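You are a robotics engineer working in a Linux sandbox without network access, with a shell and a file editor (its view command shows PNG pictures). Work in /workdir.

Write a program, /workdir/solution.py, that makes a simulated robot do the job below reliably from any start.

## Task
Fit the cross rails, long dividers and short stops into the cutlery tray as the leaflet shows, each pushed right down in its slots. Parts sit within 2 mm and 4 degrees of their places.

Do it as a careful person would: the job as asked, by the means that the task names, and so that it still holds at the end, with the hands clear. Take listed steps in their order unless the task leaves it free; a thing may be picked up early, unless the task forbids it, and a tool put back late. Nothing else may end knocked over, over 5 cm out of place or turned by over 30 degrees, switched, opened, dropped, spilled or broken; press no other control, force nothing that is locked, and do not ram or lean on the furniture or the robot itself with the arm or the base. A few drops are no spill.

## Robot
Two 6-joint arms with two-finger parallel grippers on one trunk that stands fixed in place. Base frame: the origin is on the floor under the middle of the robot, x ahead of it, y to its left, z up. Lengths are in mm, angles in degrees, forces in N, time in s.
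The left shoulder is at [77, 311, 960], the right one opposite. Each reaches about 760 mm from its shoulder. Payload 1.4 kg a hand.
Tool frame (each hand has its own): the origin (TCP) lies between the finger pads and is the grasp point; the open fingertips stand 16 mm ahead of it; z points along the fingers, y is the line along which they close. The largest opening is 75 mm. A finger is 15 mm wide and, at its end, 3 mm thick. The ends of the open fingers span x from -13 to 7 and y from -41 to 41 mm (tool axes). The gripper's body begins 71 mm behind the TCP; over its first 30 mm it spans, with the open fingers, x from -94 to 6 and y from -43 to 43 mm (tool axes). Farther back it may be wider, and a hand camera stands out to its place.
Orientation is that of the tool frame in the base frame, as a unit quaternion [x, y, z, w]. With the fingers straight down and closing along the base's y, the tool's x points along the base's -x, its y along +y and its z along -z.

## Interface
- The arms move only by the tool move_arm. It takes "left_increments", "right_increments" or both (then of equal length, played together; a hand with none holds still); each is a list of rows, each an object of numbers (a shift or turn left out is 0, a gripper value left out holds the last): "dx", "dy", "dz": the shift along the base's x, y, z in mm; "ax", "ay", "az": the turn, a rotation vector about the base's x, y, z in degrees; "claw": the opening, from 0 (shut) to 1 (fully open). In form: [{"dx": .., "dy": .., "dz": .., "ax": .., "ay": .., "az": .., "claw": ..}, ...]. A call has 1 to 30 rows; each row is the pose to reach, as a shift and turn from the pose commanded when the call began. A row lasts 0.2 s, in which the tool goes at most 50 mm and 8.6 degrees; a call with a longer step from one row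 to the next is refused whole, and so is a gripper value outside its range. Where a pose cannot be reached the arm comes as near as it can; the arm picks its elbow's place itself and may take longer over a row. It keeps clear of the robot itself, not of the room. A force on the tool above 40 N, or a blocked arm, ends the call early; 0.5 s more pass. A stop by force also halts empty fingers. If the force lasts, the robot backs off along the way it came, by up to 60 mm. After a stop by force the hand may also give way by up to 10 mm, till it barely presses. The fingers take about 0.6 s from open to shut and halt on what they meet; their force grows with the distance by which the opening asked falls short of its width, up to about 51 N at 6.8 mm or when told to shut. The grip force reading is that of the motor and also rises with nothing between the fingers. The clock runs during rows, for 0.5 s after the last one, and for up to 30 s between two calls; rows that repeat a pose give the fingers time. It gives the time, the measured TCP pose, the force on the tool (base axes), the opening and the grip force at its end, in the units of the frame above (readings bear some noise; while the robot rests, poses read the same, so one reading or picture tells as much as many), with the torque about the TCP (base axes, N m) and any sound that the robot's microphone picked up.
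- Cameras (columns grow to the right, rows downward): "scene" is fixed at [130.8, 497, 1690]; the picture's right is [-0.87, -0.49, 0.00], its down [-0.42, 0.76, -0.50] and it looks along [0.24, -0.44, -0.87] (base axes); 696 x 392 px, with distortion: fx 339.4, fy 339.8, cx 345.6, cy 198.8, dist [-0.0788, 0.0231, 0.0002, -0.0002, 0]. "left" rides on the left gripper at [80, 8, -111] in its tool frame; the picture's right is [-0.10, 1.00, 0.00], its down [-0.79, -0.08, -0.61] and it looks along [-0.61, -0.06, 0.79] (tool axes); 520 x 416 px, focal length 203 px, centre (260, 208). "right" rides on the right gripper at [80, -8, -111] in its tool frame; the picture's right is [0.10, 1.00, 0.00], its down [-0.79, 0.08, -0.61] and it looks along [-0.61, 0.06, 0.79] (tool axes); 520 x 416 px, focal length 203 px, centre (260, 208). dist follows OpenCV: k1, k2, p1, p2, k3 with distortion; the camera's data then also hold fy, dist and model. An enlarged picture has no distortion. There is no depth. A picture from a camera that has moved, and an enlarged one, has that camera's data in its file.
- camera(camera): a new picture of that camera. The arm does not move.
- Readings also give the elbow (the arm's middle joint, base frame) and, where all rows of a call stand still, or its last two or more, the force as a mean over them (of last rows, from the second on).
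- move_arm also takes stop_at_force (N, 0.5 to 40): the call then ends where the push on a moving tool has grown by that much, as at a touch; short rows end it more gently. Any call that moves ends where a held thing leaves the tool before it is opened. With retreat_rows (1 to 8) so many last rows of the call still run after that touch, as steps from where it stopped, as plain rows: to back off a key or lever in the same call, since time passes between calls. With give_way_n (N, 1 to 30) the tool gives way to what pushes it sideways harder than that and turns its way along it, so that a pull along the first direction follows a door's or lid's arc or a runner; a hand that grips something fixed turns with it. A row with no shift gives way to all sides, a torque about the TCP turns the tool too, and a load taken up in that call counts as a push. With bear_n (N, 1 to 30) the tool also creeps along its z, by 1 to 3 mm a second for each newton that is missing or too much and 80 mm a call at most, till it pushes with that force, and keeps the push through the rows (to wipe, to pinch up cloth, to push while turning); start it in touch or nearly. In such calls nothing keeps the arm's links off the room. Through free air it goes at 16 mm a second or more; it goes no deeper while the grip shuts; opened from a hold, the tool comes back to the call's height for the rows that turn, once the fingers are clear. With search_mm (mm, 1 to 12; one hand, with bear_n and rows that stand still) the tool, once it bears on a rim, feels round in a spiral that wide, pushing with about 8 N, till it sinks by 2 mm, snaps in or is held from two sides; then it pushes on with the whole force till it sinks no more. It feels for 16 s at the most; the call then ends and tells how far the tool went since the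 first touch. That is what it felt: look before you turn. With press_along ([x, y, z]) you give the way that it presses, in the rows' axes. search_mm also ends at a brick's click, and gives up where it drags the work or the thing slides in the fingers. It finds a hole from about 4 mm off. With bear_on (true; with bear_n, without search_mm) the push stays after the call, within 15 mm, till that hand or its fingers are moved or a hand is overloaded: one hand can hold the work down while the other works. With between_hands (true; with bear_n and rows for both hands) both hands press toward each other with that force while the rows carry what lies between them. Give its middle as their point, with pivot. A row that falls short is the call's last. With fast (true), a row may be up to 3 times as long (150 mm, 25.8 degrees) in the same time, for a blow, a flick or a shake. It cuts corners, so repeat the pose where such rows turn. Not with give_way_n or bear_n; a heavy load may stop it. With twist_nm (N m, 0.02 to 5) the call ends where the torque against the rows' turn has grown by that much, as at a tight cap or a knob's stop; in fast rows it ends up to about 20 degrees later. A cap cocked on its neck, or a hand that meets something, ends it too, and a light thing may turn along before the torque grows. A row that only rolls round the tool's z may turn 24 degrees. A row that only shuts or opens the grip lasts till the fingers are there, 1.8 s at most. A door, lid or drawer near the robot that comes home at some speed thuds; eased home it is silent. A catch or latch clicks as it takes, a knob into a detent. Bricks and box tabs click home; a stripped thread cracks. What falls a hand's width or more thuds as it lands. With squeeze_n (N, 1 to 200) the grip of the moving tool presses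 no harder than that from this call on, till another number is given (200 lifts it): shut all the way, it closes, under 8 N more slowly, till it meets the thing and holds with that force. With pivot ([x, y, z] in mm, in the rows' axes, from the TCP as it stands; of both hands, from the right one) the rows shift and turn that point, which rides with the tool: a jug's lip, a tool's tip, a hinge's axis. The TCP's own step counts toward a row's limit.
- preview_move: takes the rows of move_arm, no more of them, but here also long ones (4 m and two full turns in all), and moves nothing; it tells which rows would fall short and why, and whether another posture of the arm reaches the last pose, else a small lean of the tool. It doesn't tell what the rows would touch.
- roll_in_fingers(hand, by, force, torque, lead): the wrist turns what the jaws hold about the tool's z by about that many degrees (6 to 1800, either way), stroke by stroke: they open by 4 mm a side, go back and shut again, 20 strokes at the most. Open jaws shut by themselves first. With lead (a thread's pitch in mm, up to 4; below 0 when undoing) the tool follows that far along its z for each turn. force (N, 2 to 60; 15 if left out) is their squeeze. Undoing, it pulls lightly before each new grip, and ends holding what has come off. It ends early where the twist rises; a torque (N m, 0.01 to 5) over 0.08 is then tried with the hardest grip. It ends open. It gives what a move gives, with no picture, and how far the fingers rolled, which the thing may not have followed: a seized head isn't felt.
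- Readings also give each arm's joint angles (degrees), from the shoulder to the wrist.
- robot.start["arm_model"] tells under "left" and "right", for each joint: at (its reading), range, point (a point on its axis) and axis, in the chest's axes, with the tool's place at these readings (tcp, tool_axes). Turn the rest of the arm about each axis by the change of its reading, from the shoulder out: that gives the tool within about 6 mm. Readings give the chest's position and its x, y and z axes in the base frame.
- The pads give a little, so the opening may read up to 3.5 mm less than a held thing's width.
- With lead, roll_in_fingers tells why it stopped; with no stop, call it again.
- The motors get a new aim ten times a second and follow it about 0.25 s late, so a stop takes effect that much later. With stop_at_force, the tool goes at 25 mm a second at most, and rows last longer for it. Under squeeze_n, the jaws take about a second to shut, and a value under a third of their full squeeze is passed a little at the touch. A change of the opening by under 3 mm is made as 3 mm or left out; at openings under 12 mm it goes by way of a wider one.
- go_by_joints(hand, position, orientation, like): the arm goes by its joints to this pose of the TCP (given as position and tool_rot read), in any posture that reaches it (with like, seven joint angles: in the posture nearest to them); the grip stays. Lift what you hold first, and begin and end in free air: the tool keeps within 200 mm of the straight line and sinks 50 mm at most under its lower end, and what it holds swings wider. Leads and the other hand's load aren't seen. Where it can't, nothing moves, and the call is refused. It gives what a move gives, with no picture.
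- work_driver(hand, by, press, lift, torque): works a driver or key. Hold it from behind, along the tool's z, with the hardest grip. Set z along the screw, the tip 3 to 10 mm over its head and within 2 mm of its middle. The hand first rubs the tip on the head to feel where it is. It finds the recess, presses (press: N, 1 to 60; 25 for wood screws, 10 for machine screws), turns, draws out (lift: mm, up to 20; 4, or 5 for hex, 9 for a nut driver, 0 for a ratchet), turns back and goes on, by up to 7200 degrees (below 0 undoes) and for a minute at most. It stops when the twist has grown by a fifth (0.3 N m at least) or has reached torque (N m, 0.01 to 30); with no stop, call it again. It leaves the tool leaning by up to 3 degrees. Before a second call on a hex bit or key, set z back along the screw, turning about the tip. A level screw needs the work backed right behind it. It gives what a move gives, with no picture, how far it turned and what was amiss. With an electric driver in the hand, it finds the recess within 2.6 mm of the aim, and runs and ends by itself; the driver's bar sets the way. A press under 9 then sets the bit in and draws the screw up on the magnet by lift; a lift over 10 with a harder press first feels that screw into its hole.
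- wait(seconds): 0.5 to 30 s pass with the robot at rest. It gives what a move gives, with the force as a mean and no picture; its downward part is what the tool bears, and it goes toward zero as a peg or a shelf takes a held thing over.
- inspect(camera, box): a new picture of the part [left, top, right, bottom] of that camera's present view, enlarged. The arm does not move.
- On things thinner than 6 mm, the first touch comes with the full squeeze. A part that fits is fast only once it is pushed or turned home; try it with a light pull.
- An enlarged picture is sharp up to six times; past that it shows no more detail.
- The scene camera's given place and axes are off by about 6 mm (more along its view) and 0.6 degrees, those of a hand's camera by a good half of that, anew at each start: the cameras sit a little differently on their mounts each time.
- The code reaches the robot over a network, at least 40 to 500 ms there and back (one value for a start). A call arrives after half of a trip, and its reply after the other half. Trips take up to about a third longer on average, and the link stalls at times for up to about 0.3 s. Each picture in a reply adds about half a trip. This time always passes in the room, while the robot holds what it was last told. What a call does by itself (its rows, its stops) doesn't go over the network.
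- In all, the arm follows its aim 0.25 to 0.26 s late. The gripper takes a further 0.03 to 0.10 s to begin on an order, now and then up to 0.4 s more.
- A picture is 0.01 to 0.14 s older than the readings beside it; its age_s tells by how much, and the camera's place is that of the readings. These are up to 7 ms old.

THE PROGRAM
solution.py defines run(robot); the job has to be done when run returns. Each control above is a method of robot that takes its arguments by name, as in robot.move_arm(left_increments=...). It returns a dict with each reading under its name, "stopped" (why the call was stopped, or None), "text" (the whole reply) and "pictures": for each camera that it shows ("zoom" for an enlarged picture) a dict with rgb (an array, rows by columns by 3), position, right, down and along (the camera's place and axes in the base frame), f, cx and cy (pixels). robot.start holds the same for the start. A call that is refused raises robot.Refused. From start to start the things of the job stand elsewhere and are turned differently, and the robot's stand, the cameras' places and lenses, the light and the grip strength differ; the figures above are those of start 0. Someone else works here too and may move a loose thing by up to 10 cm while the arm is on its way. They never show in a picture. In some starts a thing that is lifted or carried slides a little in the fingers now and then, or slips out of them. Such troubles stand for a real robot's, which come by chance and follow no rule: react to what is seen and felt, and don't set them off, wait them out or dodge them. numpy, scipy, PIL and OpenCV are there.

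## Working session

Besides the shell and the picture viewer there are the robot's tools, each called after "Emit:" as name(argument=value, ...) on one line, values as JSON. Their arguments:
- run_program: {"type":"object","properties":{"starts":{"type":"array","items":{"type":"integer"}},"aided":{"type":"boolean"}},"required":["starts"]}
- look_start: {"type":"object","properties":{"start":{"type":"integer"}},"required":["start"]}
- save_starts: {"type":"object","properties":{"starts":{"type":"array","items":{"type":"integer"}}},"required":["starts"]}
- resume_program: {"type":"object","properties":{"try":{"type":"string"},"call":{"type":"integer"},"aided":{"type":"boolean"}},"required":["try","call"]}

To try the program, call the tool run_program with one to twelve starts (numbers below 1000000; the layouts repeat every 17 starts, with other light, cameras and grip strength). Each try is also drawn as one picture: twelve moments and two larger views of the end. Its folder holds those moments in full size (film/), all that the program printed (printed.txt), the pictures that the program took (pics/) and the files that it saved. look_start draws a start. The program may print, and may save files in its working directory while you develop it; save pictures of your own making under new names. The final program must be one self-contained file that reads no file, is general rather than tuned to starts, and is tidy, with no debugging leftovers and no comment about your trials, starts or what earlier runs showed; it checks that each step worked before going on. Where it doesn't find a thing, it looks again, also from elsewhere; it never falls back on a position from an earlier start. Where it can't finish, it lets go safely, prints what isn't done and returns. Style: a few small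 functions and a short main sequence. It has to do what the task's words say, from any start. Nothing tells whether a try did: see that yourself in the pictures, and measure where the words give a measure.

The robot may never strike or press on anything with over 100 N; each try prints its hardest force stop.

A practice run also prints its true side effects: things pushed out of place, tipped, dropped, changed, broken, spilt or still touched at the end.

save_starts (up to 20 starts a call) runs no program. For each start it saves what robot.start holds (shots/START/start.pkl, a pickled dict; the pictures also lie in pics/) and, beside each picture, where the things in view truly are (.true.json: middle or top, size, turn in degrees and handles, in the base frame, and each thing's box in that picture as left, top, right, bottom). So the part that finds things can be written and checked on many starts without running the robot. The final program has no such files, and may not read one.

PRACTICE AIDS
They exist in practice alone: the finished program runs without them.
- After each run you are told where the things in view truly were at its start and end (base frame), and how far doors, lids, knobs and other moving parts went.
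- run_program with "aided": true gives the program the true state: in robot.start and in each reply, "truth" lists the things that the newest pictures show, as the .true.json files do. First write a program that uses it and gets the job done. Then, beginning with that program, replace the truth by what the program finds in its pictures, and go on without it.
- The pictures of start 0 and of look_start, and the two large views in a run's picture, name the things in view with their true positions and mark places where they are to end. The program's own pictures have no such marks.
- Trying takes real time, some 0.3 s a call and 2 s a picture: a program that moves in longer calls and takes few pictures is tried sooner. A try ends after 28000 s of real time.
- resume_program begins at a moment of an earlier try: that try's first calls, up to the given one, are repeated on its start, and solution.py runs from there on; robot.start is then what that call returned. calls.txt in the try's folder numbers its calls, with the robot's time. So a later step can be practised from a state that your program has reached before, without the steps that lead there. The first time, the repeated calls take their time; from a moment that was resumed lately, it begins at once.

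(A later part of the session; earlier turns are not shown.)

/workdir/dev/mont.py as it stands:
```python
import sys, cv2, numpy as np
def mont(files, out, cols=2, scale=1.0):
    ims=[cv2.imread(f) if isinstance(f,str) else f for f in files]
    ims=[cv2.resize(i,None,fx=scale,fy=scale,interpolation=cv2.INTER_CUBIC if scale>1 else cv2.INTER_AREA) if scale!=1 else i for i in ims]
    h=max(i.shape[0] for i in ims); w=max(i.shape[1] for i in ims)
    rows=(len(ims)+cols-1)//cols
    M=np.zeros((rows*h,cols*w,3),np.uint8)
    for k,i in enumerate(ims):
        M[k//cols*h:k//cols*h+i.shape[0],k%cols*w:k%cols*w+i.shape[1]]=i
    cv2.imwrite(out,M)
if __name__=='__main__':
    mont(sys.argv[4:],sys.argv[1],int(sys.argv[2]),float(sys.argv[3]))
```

```bash
cd /workdir; grep -v "_tray.jpg" runs/010_start1/printed.txt | sed 's/ sag=.*//; s/ sd=.*//' | cut -c1-170 | head -56; echo; grep -v "_tray.jpg\|_part.jpg" runs/010_start5/printed.txt | sed 's/ sag=.*//' | cut -c1-170 | head -60
```

```text
===== cross rail right cost 0.0 [-90.   0.] [-28.75   0.    23.     0.   180.     0.  ] 32.0
[4] d001_calibrate.jpg share=0.97 joints=[25.8  25.11 90.56 64.09 89.94  0.51] moved=[ 12.46  -5.01 -10.15  -0.81   1.71   1.98]
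[4] miss miss=0.04 offsets=[ 0.01  1.64  0.49 -0.35  0.14 -1.55] base=[ 5.62 -3.14 -0.61  0.08  0.15  0.41]
[6] d002_calibrate.jpg share=0.65 joints=[  9.3    7.71 112.66  60.34  60.54 -94.66] moved=[-1.69  3.38 -2.69  2.06  0.11  1.18]
[6] miss miss=4.59 offsets=[-0.53  1.4   1.87 -0.71 -0.83 -1.84] base=[17.64  1.34 -0.59  0.36 -0.61  1.26]
[9] d003_calibrate.jpg share=0.93 joints=[ 43.35  12.22 107.18  64.27 119.67 101.85] moved=[  2.24 -10.32   2.3   -0.49  -0.17  -0.5 ]
[9] miss miss=5.09 offsets=[-1.02 -0.89  5.54 -1.98 -0.93 -1.54] base=[28.85 -1.2   1.86  0.22 -0.77  1.97]
[12] d004_calibrate.jpg share=0.94 joints=[ 13.85 -11.95 131.84  37.72  68.9  -44.89] moved=[ 1.03 10.66  7.67 -0.99 -0.43 -0.49]
[12] miss miss=7.93 offsets=[-1.37 -0.16  5.93 -3.23 -0.61 -2.24] base=[23.88  4.18  9.52  0.18 -0.56  1.6 ]
[14] d006_part.jpg share=0.5 moved=[-4.75  5.41  0.69  0.04 -0.03  1.58]
[16] d008_part.jpg share=0.73 moved=[ 0.13  3.46  0.89  0.04 -0.04 -0.67]
[19] shut miss=[ 0.68 -1.73  0.23  0.54  0.09  0.01] w=9.2
[24] d010_part.jpg share=0.18 moved=[ 0.13  0.07 -0.    0.01  0.    0.04]
[24] state x=1.89 y=[-5.97 -1.58] h=[65.37 68.07] roll=0.26 F=[-0.3  0.1 -0.5] slip=[ 0.  0.  0. -0.  0. -0.]
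[28] d012_part.jpg share=0.21 moved=[-0.04  0.34  0.06  0.02  0.03 -0.12]
[28] state x=2.6 y=[-0.49 -1.02] h=[53.02 53.88] roll=0.11 F=[ 0.1  0.2 -1.1] slip=[-0. -0.  0.  0. -0.  0.]
[32] d014_part.jpg share=0.23 moved=[ 0.03  0.34  0.15  0.02 -0.1  -0.1 ]
[32] state x=2.47 y=[ 0.52 -0.75] h=[53.97 53.73] roll=-0.02 F=[ 0.4  0.6 -0.9] slip=[ 0.  0.  0.  0.  0. -0.]
[35] d016_part.jpg share=0.48 moved=[-0.    0.97  0.28  0.04  0.12 -0.41]
[35] state x=1.53 y=[4.43 2.06] h=[49.47 47.96] roll=0.28 F=[ 1.7 -1.2  0.6] slip=[-0.05  0.78  0.22  0.04  0.12 -0.41]
[38] d018_part.jpg share=0.48 moved=[-0.03  0.98  0.2   0.06  0.1  -0.37]
[38] state x=2.87 y=[3.69 0.88] h=[47.42 46.08] roll=0.16 F=[-0.8 -0.3 -0.6] slip=[-0.07  0.81  0.15  0.06  0.1  -0.37]
[41] d020_part.jpg share=0.48 moved=[ 0.03  0.99  0.13  0.05  0.17 -0.32]
[41] state x=7.81 y=[ 5.04 -1.81] h=[46.09 40.14] roll=-0.32 F=[ 0.1 -0.7  1.8] slip=[-0.04  0.84  0.04  0.05  0.17 -0.32]
[44] d022_part.jpg share=0.23 moved=[ 0.28  0.37 -0.01  0.02  0.05 -0.09]
[44] state x=8.25 y=[ 1.39 -1.34] h=[41.83 41.04] roll=-0.11 F=[-2.9  4.2 24.3] slip=[ 0. -0.  0. -0.  0. -0.]
[48] d024_part.jpg share=0.5 moved=[ 0.27  1.04  0.22  0.04  0.1  -0.4 ]
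[48] state x=10.44 y=[ 0.8  -2.46] h=[38.95 46.12] roll=-0.24 F=[-0.3  2.6  6.4] slip=[ 0.22  0.85  0.16  0.04  0.1  -0.4 ]
[51] d026_part.jpg share=0.44 moved=[ 0.08  0.84  0.01  0.04  0.22 -0.5 ]
[51] state x=11.16 y=[-7.79 -8.96] h=[37.72 45.2 ] roll=-1.7 F=[0.4 0.4 1.9] slip=[-0.    0.6  -0.1   0.04  0.22 -0.5 ]
[54] d028_part.jpg share=0.52 moved=[ 0.33  0.91  0.26  0.06  0.1  -0.38]
[54] state x=11.01 y=[-2.77 -6.1 ] h=[34.49 40.77] roll=-0.89 F=[1.4 0.9 1.1] slip=[ 0.29  0.74  0.21  0.06  0.1  -0.38]
[57] d030_part.jpg share=0.46 moved=[ 0.98  0.85  0.25  0.06  0.17 -0.32]
[57] state x=10.66 y=[-0.79 -3.8 ] h=[30.7  36.27] roll=-0.22 F=[ 0.8 -0.6  2. ] slip=[ 0.91  0.72  0.17  0.06  0.17 -0.32]
[60] d032_part.jpg share=0.31 moved=[ 0.25  0.38  0.14 -0.01  0.16 -0.33]
[60] state x=10.01 y=[-4.33 -3.98] h=[ 8.32 14.78] roll=-0.45 F=[-0.1  0.7  4.2] slip=[ 0.  0.  0. -0. -0.  0.]
[63] d034_part.jpg share=0.39 moved=[-0.08  0.6   0.2   0.01  0.16 -0.18]
[63] state x=9.93 y=[-4.38 -4.02] h=[ 8.32 14.78] roll=-0.44 F=[-2.4  0.8 18. ] slip=[ 0.  0.  0.  0. -0.  0.]
[66] d036_part.jpg share=0.26 moved=[ 0.24  0.56  0.28  0.02  0.13 -0.25]
[66] state x=9.55 y=[-4.61 -4.21] h=[ 8.3  14.67] roll=-0.96 F=[-0.6  3.1  3.3] slip=[-0.  0.  0. -0. -0.  0.]
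[69] d038_part.jpg share=0.33 moved=[-0.93  0.57  0.07  0.01  0.13 -0.21]
[69] state x=9.6 y=[-5.05 -3.71] h=[ 8.17 14.84] roll=-0.91 F=[-0.2  1.6  4.5] slip=[ 0. -0.  0. -0.  0. -0.]
[72] d040_part.jpg share=0.32 moved=[ 0.21  0.41  0.14 -0.02  0.14 -0.26]
[72] state x=9.61 y=[-5.64 -4.38] h=[ 8.16 14.94] roll=-1.02 F=[-0.4  2.5  6. ] slip=[ 0. -0. -0.  0. -0. -0.]
[75] d042_part.jpg share=0.33 moved=[ 0.02  0.55  0.24 -0.01  0.25 -0.22]
[75] state x=9.61 y=[-8.74 -4.89] h=[ 8.25 14.74] roll=-1.64 F=[1.1 3.6 6.8] slip=[ 0.  0.  0.  0.  0. -0.]
[78] d044_part.jpg share=0.32 moved=[ 0.07  0.54  0.27 -0.    0.25 -0.24]
[78] state x=9.52 y=[-8.17 -4.81] h=[ 8.39 14.39] roll=-1.43 F=[0.3 2.  6. ] slip=[ 0.  0.  0. -0.  0. -0.]
[81] d046_part.jpg share=0.34 moved=[-0.05  0.58  0.27 -0.    0.26 -0.23]
[81] state x=9.45 y=[-8.22 -4.88] h=[ 8.44 14.1 ] roll=-1.42 F=[2.1 2.7 8.3] slip=[ 0.  0.  0. -0. -0. -0.]
[84] d048_part.jpg share=0.32 moved=[-0.32  0.62  0.31  0.01  0.24 -0.28]
[84] state x=9.45 y=[-7.76 -4.81] h=[ 8.28 14.3 ] roll=-1.38 F=[0.2 4.2 9.4] slip=[-0.  0.  0. -0. -0. -0.]
RESULT False

===== cross rail right cost 0.0 [-90.   0.] [-28.75   0.    23.     0.   180.     0.  ] 32.0
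[4] d001_calibrate.jpg share=0.9 joints=[41.18 49.01 49.69 65.88 89.87  0.71] moved=[-2.31 -1.25 -2.11  0.43  0.5  -1.44]
[4] miss miss=0.02 offsets=[-0.34  0.21  0.11 -0.21 -0.41  0.97] base=[-1.82  0.21 -0.19  0.01 -0.02 -0.27]
[6] d002_calibrate.jpg share=0.9 joints=[ 28.21  26.31  79.6   55.41  66.84 -50.3 ] moved=[-0.22  1.53  1.32 -0.12 -0.11  0.3 ]
[6] miss miss=0.8 offsets=[-0.36  0.4  -0.25 -0.08 -0.55  0.75] base=[-2.28 -1.64 -0.19 -0.15 -0.05 -0.34]
[8] d003_calibrate.jpg share=0.96 joints=[ 54.34  25.08  80.58  54.62 113.29  47.63] moved=[-0.87 -1.28 -2.19  0.25 -0.23  0.03]
[8] miss miss=0.81 offsets=[-0.2  -0.    0.59 -0.58 -0.54  1.27] base=[ 1.96 -6.07 -0.87 -0.24 -0.2  -0.01]
[10] d004_calibrate.jpg share=0.91 joints=[41.66 13.24 98.14 38.71 90.77 -0.78] moved=[-1.08  0.71  0.9   0.    0.03  0.11]
[10] miss miss=1.02 offsets=[-0.21  0.13  0.57 -0.68 -0.6   1.23] base=[ 1.79 -6.44 -0.07 -0.26 -0.23 -0.04]
[18] shut miss=[ 0.19  0.82  0.94 -0.13  0.08 -0.19] w=9.1
[23] state x=-2.52 y=[-3.98 -6.08] h=[65.68 67.17] roll=0.04 F=[-0.2  0.1  0.3] slip=[-0.36  0.06 -0.25  0.02  0.05 -0.04]
[28] state x=2.09 y=[-0.48  0.17] h=[52.77 55.7 ] roll=0.21 F=[0.3 0.9 0. ] slip=[ 0.18  0.16 -0.71  0.03 -0.2  -0.04]
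[32] state x=1.86 y=[-0.39  0.25] h=[53.46 55.1 ] roll=-0.05 F=[-1.1 -1.3 -0.1] slip=[ 0.13  0.11 -0.67  0.03 -0.18 -0.07]
[35] state x=1.4 y=[0.98 0.66] h=[48.34 48.26] roll=0.25 F=[-0.3 -0.7  1.9] slip=[ 0.12  0.09 -0.62  0.03 -0.12 -0.05]
[38] state x=0.83 y=[0.34 0.04] h=[46.71 48.09] roll=0.44 F=[-0.8 -1.4  3.2] slip=[ 0.2   0.07 -0.49  0.02 -0.27 -0.07]
[42] state x=-0.89 y=[ 0.11 -0.24] h=[31.79 35.3 ] roll=-0.18 F=[0.5 1.4 0.1] slip=[-0.93 -0.02  0.47  0.01  0.12 -0.02]
[45] state x=-0.74 y=[0.28 0.25] h=[14.48 15.28] roll=0.43 F=[-1.1 -1.1 -0.2] slip=[-0.55 -0.03  0.22 -0.02 -0.12 -0.03]
[48] state x=-0.91 y=[0.27 0.26] h=[ 0.92 -0.02] roll=0.46 F=[-0.9 -1.3  3.6] slip=[-0.59 -0.04  0.11 -0.03  0.06 -0.01]
[51] state x=-1.02 y=[0.24 0.24] h=[ 1.17 -0.09] roll=0.14 F=[1.6 0.1 9.1] slip=[-0.68 -0.06  0.28 -0.05  0.05 -0.01]
RESULT True
===== cross rail right cost 2.4 [-10.   0.] [-27.95   0.    22.45   0.   165.     0.  ] 32.0
[61] shut miss=[ 1.13  1.56  0.8  -0.35  0.1   0.01] w=9.1
[66] state x=-2.97 y=[-3.75 -6.58] h=[63.37 63.52] roll=-0.47 F=[-0.6  0.5  0.2] slip=[ 0.58  0.19 -0.15  0.05 -0.43 -0.04]
[70] state x=2.01 y=[-0.04  0.18] h=[54.52 56.19] roll=-0.09 F=[-0.3  0.5  0.2] slip=[ 0.68  0.26 -0.12  0.08 -0.54 -0.02]
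[73] state x=2.22 y=[0.25 0.53] h=[53.68 55.11] roll=-0.09 F=[ 0.2 -1.1 -0.3] slip=[ 0.57  0.26 -0.1   0.07 -0.45  0.  ]
[76] state x=1.22 y=[1.32 0.51] h=[47.25 47.91] roll=0.07 F=[-0.4 -0.6  1.6] slip=[ 0.4   0.19 -0.11  0.01 -0.37 -0.04]
[80] state x=0.87 y=[ 0.46 -0.07] h=[30.02 35.06] roll=-0.06 F=[ 0.3  0.5 -0.2] slip=[ 0.47  0.2  -0.06  0.03 -0.49 -0.12]
[83] state x=0.53 y=[ 0.69 -0.07] h=[17.4  19.54] roll=0.29 F=[3.7 3.5 0.7] slip=[ 0.35  0.25  0.02  0.02 -0.43 -0.19]
[86] state x=-0.12 y=[ 0.24 -0.19] h=[-0.69 -0.14] roll=0.21 F=[-0.2 -1.1  3.1] slip=[-0.07  0.1   0.21  0.01 -0.16 -0.08]
[89] state x=-0.05 y=[ 0.19 -0.09] h=[-0.78 -0.17] roll=0.28 F=[-1.4 -1.2 10.1] slip=[-0.06  0.09  0.22  0.01 -0.2  -0.04]
RESULT True
===== long divider right cost 3.9 [ 0.  51.5] [-43.99   0.    41.86   0.   150.     0.  ] 28.0
[100] shut miss=[-0.13  0.55 -0.14 -0.12 -0.08 -0.12] w=5.2
[105] state x=5.26 y=[-1.9  -2.08] h=[59.91 60.21] roll=-0.38 F=[-0.2 -0.2  0.1] slip=[ 0.75  0.08  0.15  0.15 -0.32  0.37]
[112] state x=5.15 y=[-0.5  -0.57] h=[53.24 59.33] roll=0.07 F=[ 1.5  0.8 -0.7] slip=[ 0.47  0.12  0.2   0.14 -0.33  0.42]
[119] state x=5.23 y=[-0.39  0.55] h=[54.05 57.96] roll=0.28 F=[2.5 1.2 0.2] slip=[ 0.51  0.09  0.17  0.12 -0.29  0.39]
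[122] state x=5.27 y=[-0.95 -0.29] h=[45.62 49.84] roll=0.29 F=[ 0.6 -0.5  0.6] slip=[ 0.47  0.11  0.18  0.12 -0.32  0.42]
[126] state x=5.13 y=[-0.88 -0.53] h=[33.31 40.34] roll=0.32 F=[ 3.4 -0.4  1. ] slip=[ 0.06  0.14  0.1   0.13 -0.37  0.48]
[129] state x=5.23 y=[ 0.15 -1.42] h=[20.97 24.12] roll=0.31 F=[3.1 1.2 0.7] slip=[ 0.  0. -0.  0.  0.  0.]
[132] state x=6.43 y=[ 0.28 -0.66] h=[ 9.43 13.4 ] roll=0.44 F=[1.5 0.  4.4] slip=[-0.  0.  0.  0.  0.  0.]
[136] state x=6.36 y=[ 0.45 -1.19] h=[ 9.55 13.25] roll=0.39 F=[2.5 1.6 4.8] slip=[ 0.  0.  0.  0. -0.  0.]
[139] state x=6.24 y=[ 0.42 -1.23] h=[ 9.77 12.78] roll=0.26 F=[ 1.9 -0.5  5.3] slip=[-0.  0.  0.  0. -0.  0.]
[142] state x=6.23 y=[ 0.42 -1.28] h=[ 9.56 13.  ] roll=0.26 F=[1.9 1.2 7.8] slip=[-0.  0. -0.  0.  0.  0.]
[145] state x=6.09 y=[ 0.42 -1.36] h=[ 9.67 12.44] roll=0.08 F=[ 1.8 -0.4  7.9] slip=[ 0.  0.  0. -0.  0. -0.]
[148] state x=6.0 y=[ 0.38 -1.37] h=[ 9.72 12.12] roll=0.07 F=[ 1.1 -0.4  9.5] slip=[ 0.  0.  0. -0. -0.  0.]
[151] state x=5.95 y=[ 0.23 -1.  ] h=[ 9.64 11.87] roll=0.04 F=[ 1.5  0.9 10.3] slip=[ 0.  0.  0.  0. -0.  0.]
[154] state x=5.76 y=[ 0.33 -1.25] h=[ 9.74 11.19] roll=-0.29 F=[ 0.8 -0.9 12.2] slip=[ 0. -0. -0.  0.  0. -0.]
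[157] state x=5.74 y=[ 0.1  -1.17] h=[ 9.61 10.76] roll=-0.25 F=[ 1.4  0.  14.3] slip=[ 0.  0. -0. -0.  0.  0.]
[160] state x=5.76 y=[ 0.05 -0.89] h=[ 9.55 10.04] roll=-0.45 F=[ 1.2 -1.1 14.8] slip=[ 0. -0.  0.  0.  0.  0.]
[163] state x=5.99 y=[-0.17 -0.97] h=[9.54 9.3 ] roll=-0.91 F=[ 0.9 -0.7 17.4] slip=[ 0. -0.  0.  0.  0. -0.]
[166] state x=6.37 y=[-0.35 -0.73] h=[9.13 8.66] roll=-0.33 F=[ 0.8 -1.5 18.2] slip=[-0.  0. -0.  0.  0. -0.]
Traceback (most recent call last):
  File "solution.py", line 900, in run
    main(robot)
    ~~~~^^^^^^^
  File "solution.py", line 931, in run
```

View /workdir/runs/010_start1/film.png

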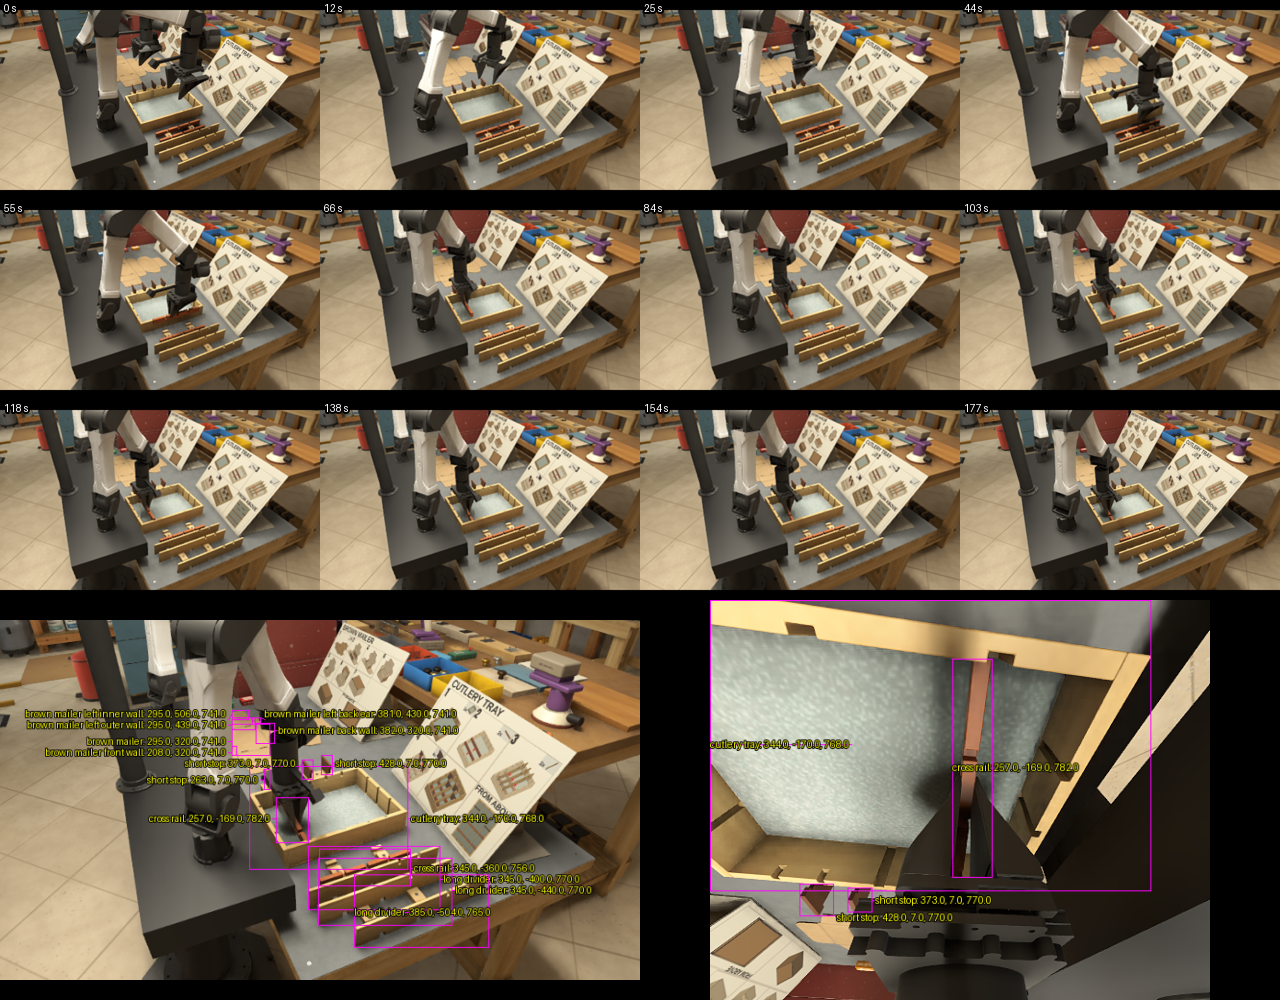

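```bash
cd /workdir/runs; grep -n "d04[0-9]\|d05[0-9]" 010_start5/printed.txt | cut -c1-150 | head -24; python3 ../dev/mont.py /tmp/m.png 3 0.82 010_start1/d002_calibrate.jpg 010_start1/d008_part.jpg 010_start1/d014_part.jpg 010_start5/d04{6,8}_part.jpg 010_start5/d05{0,2}_part.jpg 010_start5/d053_tray.jpg 010_start5/d064_part.jpg
```

```text
62:[80] d040_part.jpg share=0.6 moved=[ 0.28  0.25 -0.3   0.03 -0.49 -0.12] sd=[0.32 0.09 0.34 0.29 0.32 0.09]
64:[82] d041_tray.jpg share=0.93 moved=[-0.46  2.87  0.54  0.25 -0.08  0.34] sd=[0.1  0.1  0.08 0.06 0.05 0.04]
65:[83] d042_part.jpg share=0.64 moved=[ 0.18  0.34 -0.19  0.02 -0.43 -0.19] sd=[0.77 0.1  0.69 0.29 0.35 0.08]
67:[85] d043_tray.jpg share=0.87 moved=[-0.65  0.51 -0.58  0.   -0.09 -0.08] sd=[0.13 0.11 0.08 0.06 0.05 0.06]
68:[86] d044_part.jpg share=0.83 moved=[-0.13  0.14  0.13  0.01 -0.16 -0.08] sd=[0.8  0.12 0.71 0.29 0.35 0.1 ]
70:[88] d045_tray.jpg share=0.87 moved=[-0.67 -0.42 -1.11 -0.13  0.08  0.1 ] sd=[0.12 0.1  0.08 0.05 0.04 0.05]
71:[89] d046_part.jpg share=0.82 moved=[-0.14  0.1   0.13  0.01 -0.2  -0.04] sd=[0.8  0.12 0.7  0.29 0.35 0.09]
75:[94] d047_tray.jpg share=0.91 moved=[ 4.77 -2.11 -2.31  0.07 -0.04 -0.71] sd=[0.64 0.64 0.49 0.11 0.14 0.17]
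76:[94] d048_part.jpg share=0.74 moved=[ 1.64 -2.65  0.11  0.09 -0.01 -0.17] sd=[3.78 0.26 1.9  0.28 0.28 0.07]
77:[96] d049_tray.jpg share=0.89 moved=[ 1.31  1.11 -1.24 -0.16 -0.05 -0.3 ] sd=[0.59 0.5  0.37 0.1  0.13 0.17]
78:[96] d050_part.jpg share=0.74 moved=[ 0.98  0.18  0.02 -0.   -0.05 -0.01] sd=[2.39 0.26 0.91 0.28 0.26 0.06]
80:[104] d051_tray.jpg share=0.93 moved=[-3.18  0.92  6.29  0.32 -0.05  0.66] sd=[0.12 0.08 0.11 0.08 0.06 0.05]
81:[105] d052_part.jpg share=0.62 moved=[ 0.52 -0.32 -0.09  0.15 -0.32  0.37] sd=[0.7  0.16 0.93 0.17 0.93 0.13]
83:[111] d053_tray.jpg share=0.94 moved=[-0.83  0.41  0.23  0.09  0.18  0.19] sd=[0.12 0.08 0.11 0.08 0.07 0.06]
84:[112] d054_part.jpg share=0.63 moved=[ 0.23 -0.3  -0.05  0.14 -0.33  0.42] sd=[0.66 0.16 0.9  0.18 0.87 0.13]
86:[118] d055_tray.jpg share=0.94 moved=[-0.39  0.32 -0.29  0.08 -0.04 -0.04] sd=[0.12 0.08 0.11 0.08 0.07 0.05]
87:[119] d056_part.jpg share=0.61 moved=[ 0.3  -0.3  -0.05  0.12 -0.29  0.39] sd=[0.69 0.16 0.93 0.17 0.92 0.13]
89:[121] d057_tray.jpg share=0.95 moved=[ 0.11 -0.43 -0.09 -0.12  0.03  0.05] sd=[0.12 0.08 0.1  0.08 0.06 0.06]
90:[122] d058_part.jpg share=0.63 moved=[ 0.24 -0.3  -0.08  0.12 -0.32  0.42] sd=[1.63 0.16 0.92 0.18 0.92 0.13]
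92:[125] d059_tray.jpg share=0.94 moved=[-2.21  0.67 -0.6   0.05  0.29  0.26] sd=[0.11 0.09 0.1  0.07 0.06 0.06]
```

View /tmp/m.png

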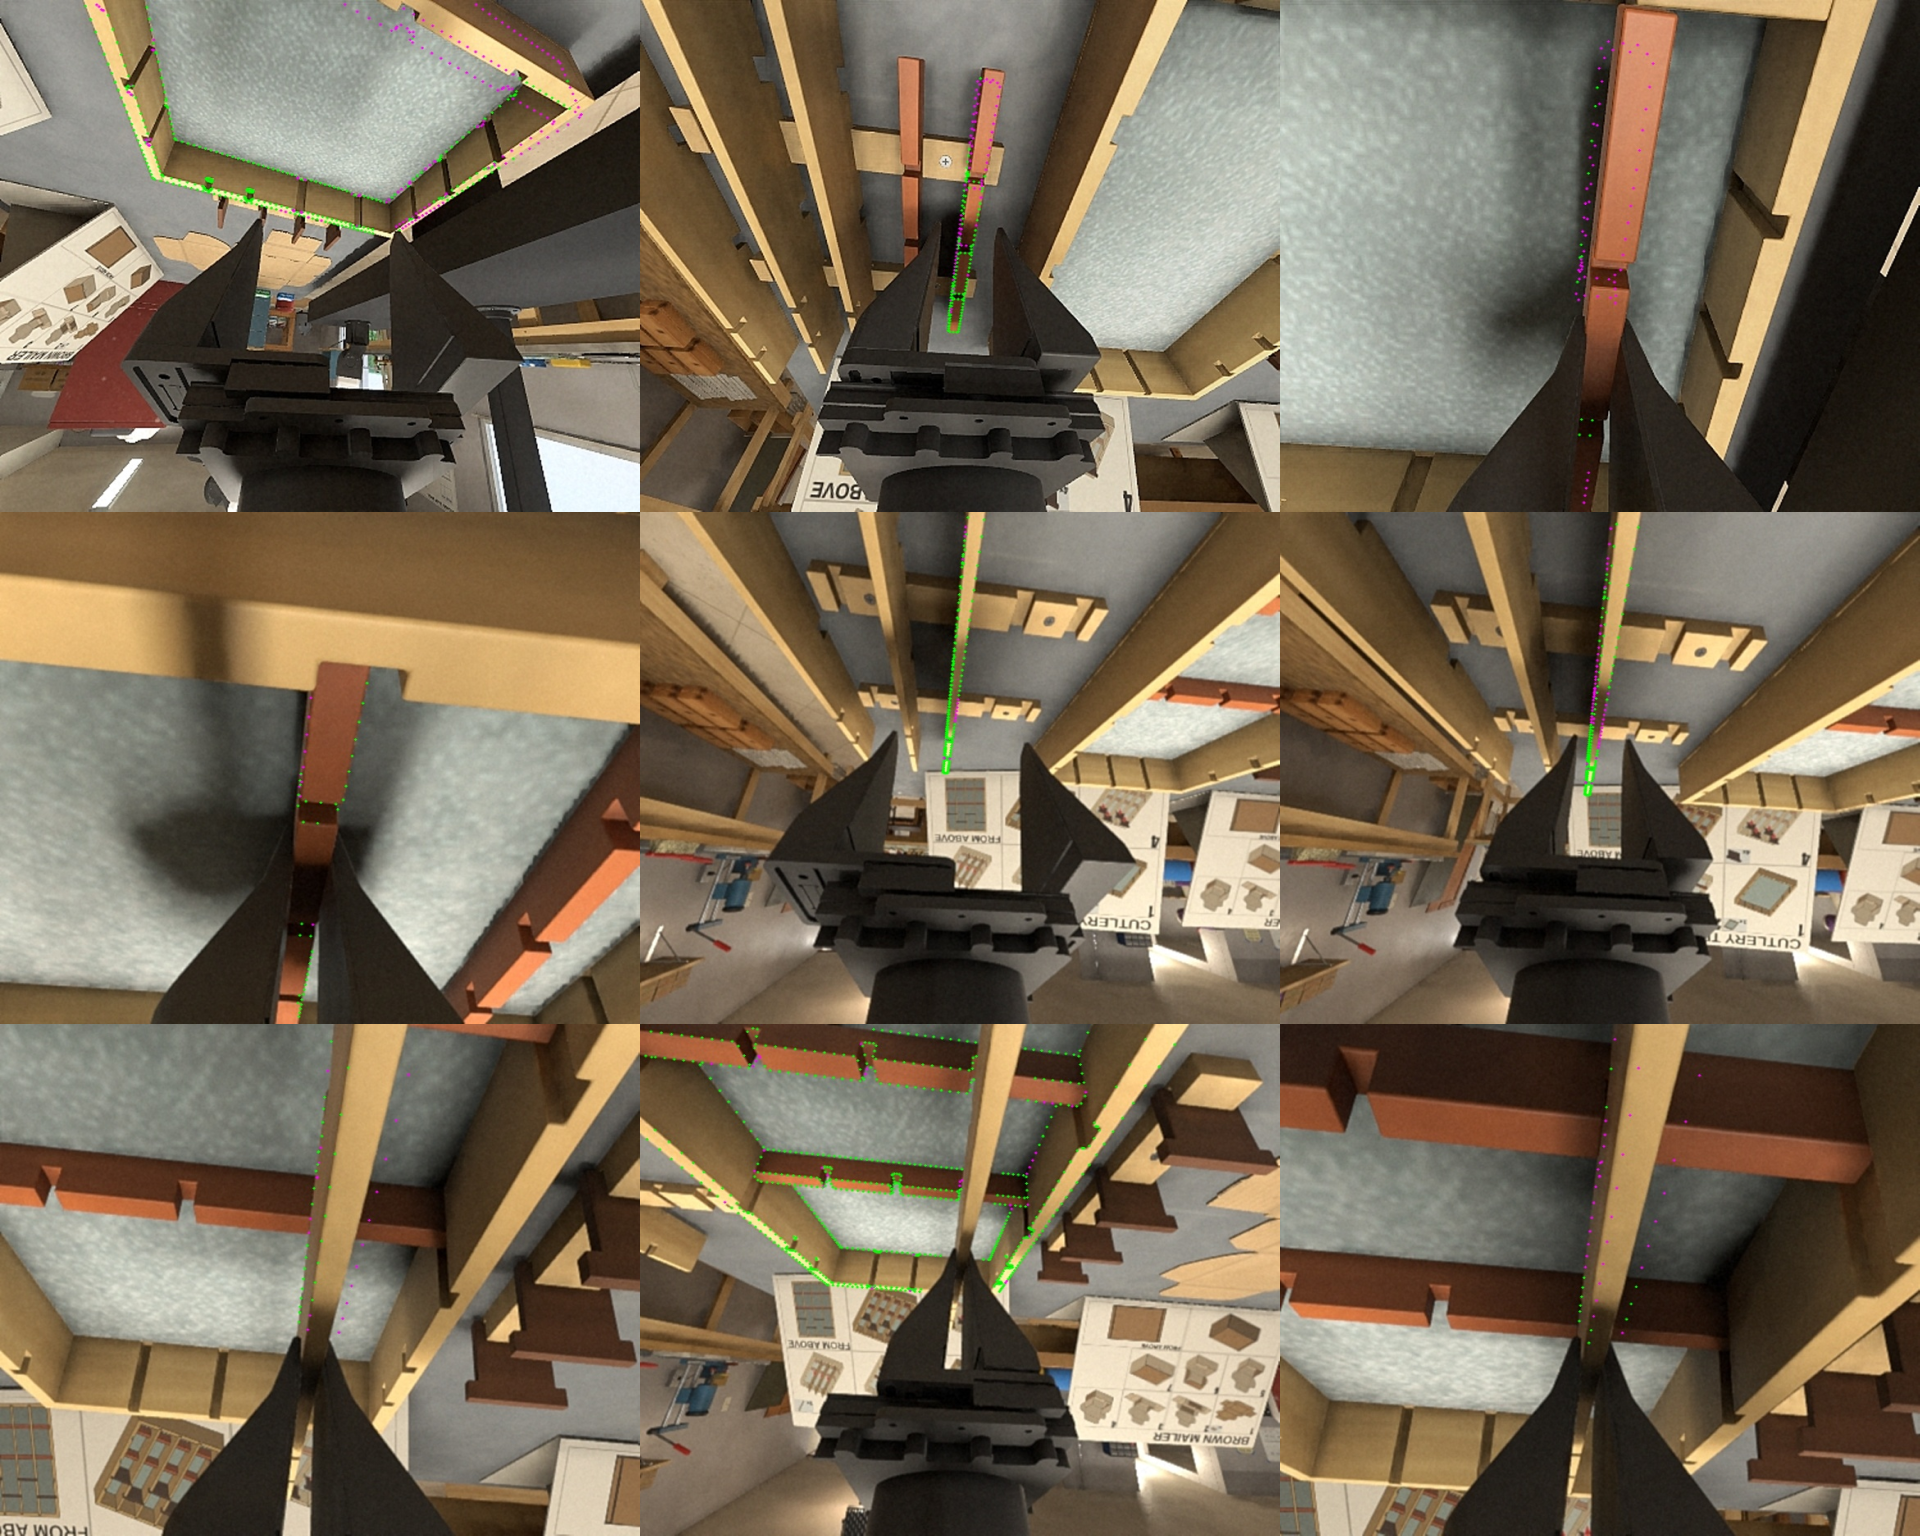

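```bash
cd /workdir; ls; ls dev dev/src; wc -l dev/src/*.py dev/*.py; cat dev/src/a_geometry.py dev/src/b_vision.py
```

```text
dev
pics
runs
shots
solution.py
start0
dev:
base.py
build.py
dbg.py
draw.py
exp1.py
exp2.py
kin.py
mont.py
src
util.py
vis.py

dev/src:
a_geometry.py
b_vision.py
c_arm.py
d_cell.py
e_plan.py
f_skills.py
  102 dev/src/a_geometry.py
  166 dev/src/b_vision.py
  213 dev/src/c_arm.py
  109 dev/src/d_cell.py
   91 dev/src/e_plan.py
  119 dev/src/f_skills.py
   41 dev/base.py
   12 dev/build.py
   92 dev/dbg.py
   24 dev/draw.py
   78 dev/exp1.py
   32 dev/exp2.py
   60 dev/kin.py
   12 dev/mont.py
   22 dev/util.py
  246 dev/vis.py
 1419 total
"""Fits the cross rails, long dividers and short stops into the cutlery tray."""
from itertools import product

import cv2
import numpy as np
from scipy.optimize import least_squares, linear_sum_assignment
from scipy.spatial.transform import Rotation

TABLE_Z = 740
TABLE_COLOUR = (120, 123, 127)
WOOD = ((225, 190, 120), (130, 98, 54))
FELT = ((180, 196, 196), (130, 98, 54))
RED = ((200, 110, 70), (105, 48, 28))
BROWN = ((118, 76, 60), (62, 37, 27))
RAIL_X, STOP_X, DIVIDER_Y = (-90, -10), (50, 95), (51.5, 0, -51.5)


def pose(position=(0, 0, 0), turn=(0, 0, 0)):
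    matrix = np.eye(4)
    matrix[:3, :3] = Rotation.from_rotvec(turn, degrees=True).as_matrix()
    matrix[:3, 3] = position
    return matrix


def twist(matrix):
    return np.r_[matrix[:3, 3], Rotation.from_matrix(matrix[:3, :3]).as_rotvec(degrees=True)]


def apply(matrix, points):
    return np.asarray(points, float) @ matrix[:3, :3].T + matrix[:3, 3]


def unit(vectors):
    return vectors / (np.linalg.norm(vectors, axis=-1, keepdims=True) + 1e-12)


inv = np.linalg.inv


class Shape:
    """A block with cuts, as boxes and as points along its edges. The origin is the middle of its foot."""

    def __init__(self, name, size, cuts, colours, spacing):
        self.name, self.size, self.colours = name, np.array(size, float), colours
        x, y, z = self.size
        block = np.array([(-x / 2, x / 2), (-y / 2, y / 2), (0, z)])
        cuts = np.sort(np.array(cuts, float), axis=2).clip(block[:, :1], block[:, 1:])
        grid = [np.unique(np.r_[block[a], cuts[:, a].ravel()]) for a in range(3)]
        middles = np.stack(np.meshgrid(*[(g[1:] + g[:-1]) / 2 for g in grid], indexing='ij'), -1)[..., None, :]
        solid = ~((middles > cuts[:, :, 0]) & (middles < cuts[:, :, 1])).all(-1).any(-1)
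        self.boxes = self.merge_cells(grid, solid.copy())
        self.points, self.tangents = self.sample_edges(grid, np.pad(solid, 1).astype(int), spacing)

    @staticmethod
    def merge_cells(grid, solid):
        boxes = []
        while solid.any():
            low = np.argwhere(solid)[0]
            high = low + 1
            for axis in np.eye(3, dtype=int):
                while (high + axis <= solid.shape).all() and solid[tuple(map(slice, low, high + axis))].all():
                    high = high + axis
            solid[tuple(map(slice, low, high))] = False
            boxes.append([[grid[a][corner[a]] for a in range(3)] for corner in (low, high)])
        return np.array(boxes)

    @staticmethod
    def sample_edges(grid, solid, spacing):
        points, tangents = [], []
        for axis in range(3):
            b, c = [a for a in range(3) if a != axis]
            cells = np.moveaxis(solid, axis, -1)
            odd = (cells[1:, 1:] + cells[:-1, 1:] + cells[1:, :-1] + cells[:-1, :-1]) % 2
            for i, j in np.argwhere(odd.any(-1)):
                for low, high in grid[axis][np.flatnonzero(np.diff(odd[i, j]))].reshape(-1, 2):
                    for along in np.linspace(low + 1.5, high - 1.5, max(3, int((high - low) / spacing))):
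                        point = np.zeros(3)
                        point[[axis, b, c]] = along, grid[b][i], grid[c][j]
                        points.append(point)
                        tangents.append(np.eye(3)[axis])
        return np.array(points), np.array(tangents)


def span(middle, width):
    return middle - width / 2, middle + width / 2


TRAY = Shape('tray', (300, 220, 56),
             [((-140, 140), (-100, 100), (6, 56))]
             + [(span(x, 10.8), (-104, 104), (6, 56)) for x in RAIL_X]
             + [(span(x, 6.8), (-106, 106), (44, 56)) for x in STOP_X]
             + [((-144, 144), span(y, 6.8), (6, 56)) for y in DIVIDER_Y], WOOD, 6)
RAIL = Shape('cross rail', (207, 10, 22), [(span(x, 6.8), (-5, 5), (11, 22)) for x in DIVIDER_Y], RED, 4)
DIVIDER = Shape('long divider', (287, 6, 50),
                [(span(x, 10.8), (-3, 3), (0, 11)) for x in RAIL_X]
                + [(span(x, 6.8), (-3, 3), (38, 50)) for x in STOP_X], WOOD, 5)
STOP = Shape('short stop', (56, 6, 50), [((s * 22, s * 28), (-3, 3), (0, 38)) for s in (1, -1)], BROWN, 2.5)


class Thing:
    def __init__(self, shape, place):
        self.shape, self.pose = shape, place
class View:
    """A picture with its lens; eye is the pose of the camera (x right, y down, z ahead)."""

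    def __init__(self, picture):
        self.rgb = picture['rgb'].astype(np.float32)
        self.eye = pose(picture['position'])
        self.eye[:3, :3] = Rotation.from_matrix(np.c_[picture['right'], picture['down'], picture['along']]).as_matrix()
        self.focal = np.array([picture['f'], picture.get('fy', picture['f'])])
        self.centre = np.array([picture['cx'], picture['cy']]) - 0.5
        self.radial = picture.get('dist', (0, 0))[:2]
        self.size = np.array(self.rgb.shape[1::-1])
        self.free = np.ones(self.rgb.shape[:2], np.uint8)

    def project(self, points):
        local = apply(inv(self.eye), points)
        flat = local[..., :2] / np.maximum(local[..., 2:], 1)
        r2 = np.minimum((flat ** 2).sum(-1, keepdims=True), 2)
        return flat * (1 + self.radial[0] * r2 + self.radial[1] * r2 ** 2) * self.focal + self.centre

    def inside(self, pixels, margin=3):
        columns, rows = np.moveaxis(np.clip(pixels, 0, self.size - 1).astype(int), -1, 0)
        return ((pixels > margin) & (pixels < self.size - 1 - margin)).all(-1) & (self.free[rows, columns] > 0)

    def hide(self, lumps):
        """Leave out what lies behind these convex lumps of the robot."""
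        for lump in lumps:
            lump = lump[apply(inv(self.eye), lump)[:, 2] > 25]
            if len(lump) > 2:
                hull = cv2.convexHull(self.project(lump).astype(np.int32))
                cv2.fillConvexPoly(self.free, hull, 0)
                cv2.polylines(self.free, [hull], True, 0, 5)


def sample(image, pixels):
    pixels = pixels.astype(np.float32)
    return cv2.remap(image, pixels[..., 0], pixels[..., 1], cv2.INTER_LINEAR, borderMode=cv2.BORDER_REPLICATE)


def cast(origin, targets, things):
    """For rays through the targets: how far they get (1 at the target) and the colour that they meet."""
    reach = np.full(len(targets), np.inf)
    colour = np.tile(np.array(TABLE_COLOUR, float), (len(targets), 1))
    for thing in things:
        back = inv(thing.pose)
        start = apply(back, origin)
        rays = apply(back, targets) - start + 1e-9
        ends = ((thing.shape.boxes - start)[:, :, :, None] / rays.T).astype(np.float32)
        entries, leave = np.minimum(ends[:, 0], ends[:, 1]), np.maximum(ends[:, 0], ends[:, 1]).min(1)
        enter = entries.max(1)
        enter = np.where((enter < leave) & (enter > 0), enter, np.inf)
        first, index = enter.argmin(0), np.arange(len(targets))
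        distance = enter[first, index]
        top = np.abs(thing.pose[2, entries[first, :, index].argmax(1)]) > 0.7
        shade = np.where(top[:, None], *thing.shape.colours)
        if thing.shape is TRAY:
            shade[top & (start[2] + np.minimum(distance, 9) * rays[:, 2] < 7)] = FELT[0]
        nearer = distance < reach
        reach[nearer], colour[nearer] = distance[nearer], shade[nearer]
    return reach, colour


def visible_edges(view, movers, things):
    """Edge points of the movers that the view shows, their normals in the picture and the colour step across."""
    points = np.vstack([apply(m.pose, m.shape.points) for m in movers])
    tangents = np.vstack([m.shape.tangents @ m.pose[:3, :3].T for m in movers])
    origin = view.eye[:3, 3]
    keep = view.inside(view.project(points)) & (np.abs((unit(points - origin) * tangents).sum(1)) < 0.97)
    points, tangents = points[keep], tangents[keep]
    distance = np.linalg.norm(points - origin, axis=1)
    keep = cast(origin, points, things)[0] > 1 - 0.5 / distance
    points, tangents, distance = points[keep], tangents[keep], distance[keep]
    aside = unit(np.cross(tangents, points - origin)) * np.maximum(0.6, 1.2 * distance / view.focal[0])[:, None]
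    step = np.log(cast(origin, points + aside, things)[1] / cast(origin, points - aside, things)[1])
    keep = np.linalg.norm(step, axis=1) > 0.3
    points, tangents, aside, step = points[keep], tangents[keep], aside[keep], step[keep]
    pixels = view.project(points)
    normals = unit(view.project(points + 0.1 * tangents) - pixels)[:, ::-1] * (1, -1)
    normals *= np.sign(((view.project(points + aside) - pixels) * normals).sum(1, keepdims=True))
    return points, normals, unit(step)


def find_edges(view, pixels, normals, steps, reach):
    """How far along each normal the expected colour step lies, and how clear it is (0 to 1)."""
    offsets = np.arange(-reach - 2, reach + 2.01, 0.5)
    line = pixels[:, None] + offsets[:, None] * normals[:, None]
    along = (normals[:, ::-1] * (1, -1))[:, None]
    colours = sum(sample(view.rgb, line + shift * along) for shift in (-1.5, 0, 1.5)) / 3
    rise = colours[:, 4:] + colours[:, 3:-1] - colours[:, 1:-3] - colours[:, :-4]
    level = colours.mean(1, keepdims=True) + 15
    rise = (rise / level * steps[:, None]).sum(-1)
    before, here, after = rise[:, :-2], rise[:, 1:-1], rise[:, 2:]
    offsets = offsets[3:-3]
    clear = np.where((here >= before) & (here > after), np.clip(here / 0.5, 0, 2), 0)
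    best = (np.sqrt(clear) * np.exp(-(offsets / (reach + 1)) ** 2)).argmax(1)
    before, here, after, clear = (a[np.arange(len(best)), best] for a in (before, here, after, clear))
    fraction = np.clip((before - after) / (2 * np.minimum(before - 2 * here + after, -1e-9)), -1, 1)
    return offsets[best] + 0.5 * fraction, np.clip(clear * 1.3 - 0.3, 0, 1)


def match(views, movers, things, frame, spread, reaches=(6, 3, 2)):
    return fit_edges([(view, *visible_edges(view, movers, things)) for view in views], frame, spread, reaches)


def fit_edges(edges, frame, spread, reaches):
    """The rigid motion that lays the movers on their edges, and the share of the edges that then fit.

    spread is the expected size of its shifts (mm) and turns (degrees) in the given frame."""
    motion, state = np.eye(4), np.zeros(6)
    edges = [edge for edge in edges if len(edge[1])]
    if sum(len(edge[1]) for edge in edges) < 12:
        return motion, 0.0, np.eye(6)
    prior = np.diag(1 / np.array(spread, float) ** 2)
    nudges = [frame @ pose(*np.split(0.01 * e, 2)) @ inv(frame) for e in np.eye(6)]
    for reach in reaches:
        slopes, gaps, clear = [], [], []
        for view, points, normals, steps in edges:
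            points = apply(motion, points)
            pixels = view.project(points)
            gap, weight = find_edges(view, pixels, normals, steps, reach)
            slopes.append(np.transpose([((view.project(apply(n, points)) - pixels) * normals).sum(1) / 0.01 for n in nudges]))
            gaps.append(gap)
            clear.append(weight)
        slopes, gaps, clear = np.vstack(slopes), np.concatenate(gaps), np.concatenate(clear)
        change = np.zeros(6)
        for scale in np.geomspace(reach, max(0.5, reach / 5), 6):
            weight = clear / (1 + ((gaps - slopes @ change) / scale) ** 2) ** 2 / (2 * scale) ** 2
            normal = (slopes.T * weight) @ slopes + prior
            change = np.linalg.solve(normal, (slopes.T * weight) @ gaps - prior @ state)
        state += change
        motion = frame @ pose(state[:3], state[3:]) @ inv(frame)
    share = np.mean((np.abs(gaps - slopes @ change) < 1.2) & (clear > 0.1))
    return motion, share, inv(normal)


def slide_eye(view, movers, things, reach, rolls):
    """Pan, tilt and roll the camera until the movers' edges lie on the picture's."""
    points, normals, steps = visible_edges(view, movers, things)
    if len(points) < 12:
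        return
    chosen = slice(None, None, max(1, len(points) // 300))
    points, normals, steps = apply(inv(view.eye), points[chosen]), normals[chosen], steps[chosen]
    soft = np.log(cv2.GaussianBlur(view.rgb, (0, 0), 1.5) + 15)
    stride = np.degrees(3 / view.focal[0])
    pans = np.arange(-reach, reach + 1e-6, stride)
    turns = np.stack(np.meshgrid(pans, pans, rolls), -1).reshape(-1, 3)
    matrices = Rotation.from_rotvec(turns, degrees=True).as_matrix()
    pixels = view.project(apply(view.eye, points @ matrices))
    rise = ((sample(soft, pixels + 2 * normals) - sample(soft, pixels - 2 * normals)) * steps).sum(-1)
    score = (np.clip(rise, -0.1, 0.35) * view.inside(pixels)).mean(1)
    view.eye = view.eye @ pose(turn=turns[score.argmax()])


def locate_eye(views, movers, things, spread=(10, 10, 10, 4, 4, 4), reaches=(6, 3, 2)):
    motion, share, cov = match(views, movers, things, views[0].eye, spread, reaches)
    eye = inv(motion) @ views[0].eye
    for view in views:
        view.eye = eye
    return share, cov


def enlarge(robot, camera, view, point, times):
    half = view.size / times / 2
    middle = np.clip(view.project(point), half, view.size - half)
    zoomed = View(robot.inspect(camera=camera, box=np.r_[middle - half, middle + half].astype(int).tolist())['pictures']['zoom'])
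    zoomed.eye = view.eye
    return zoomed
```

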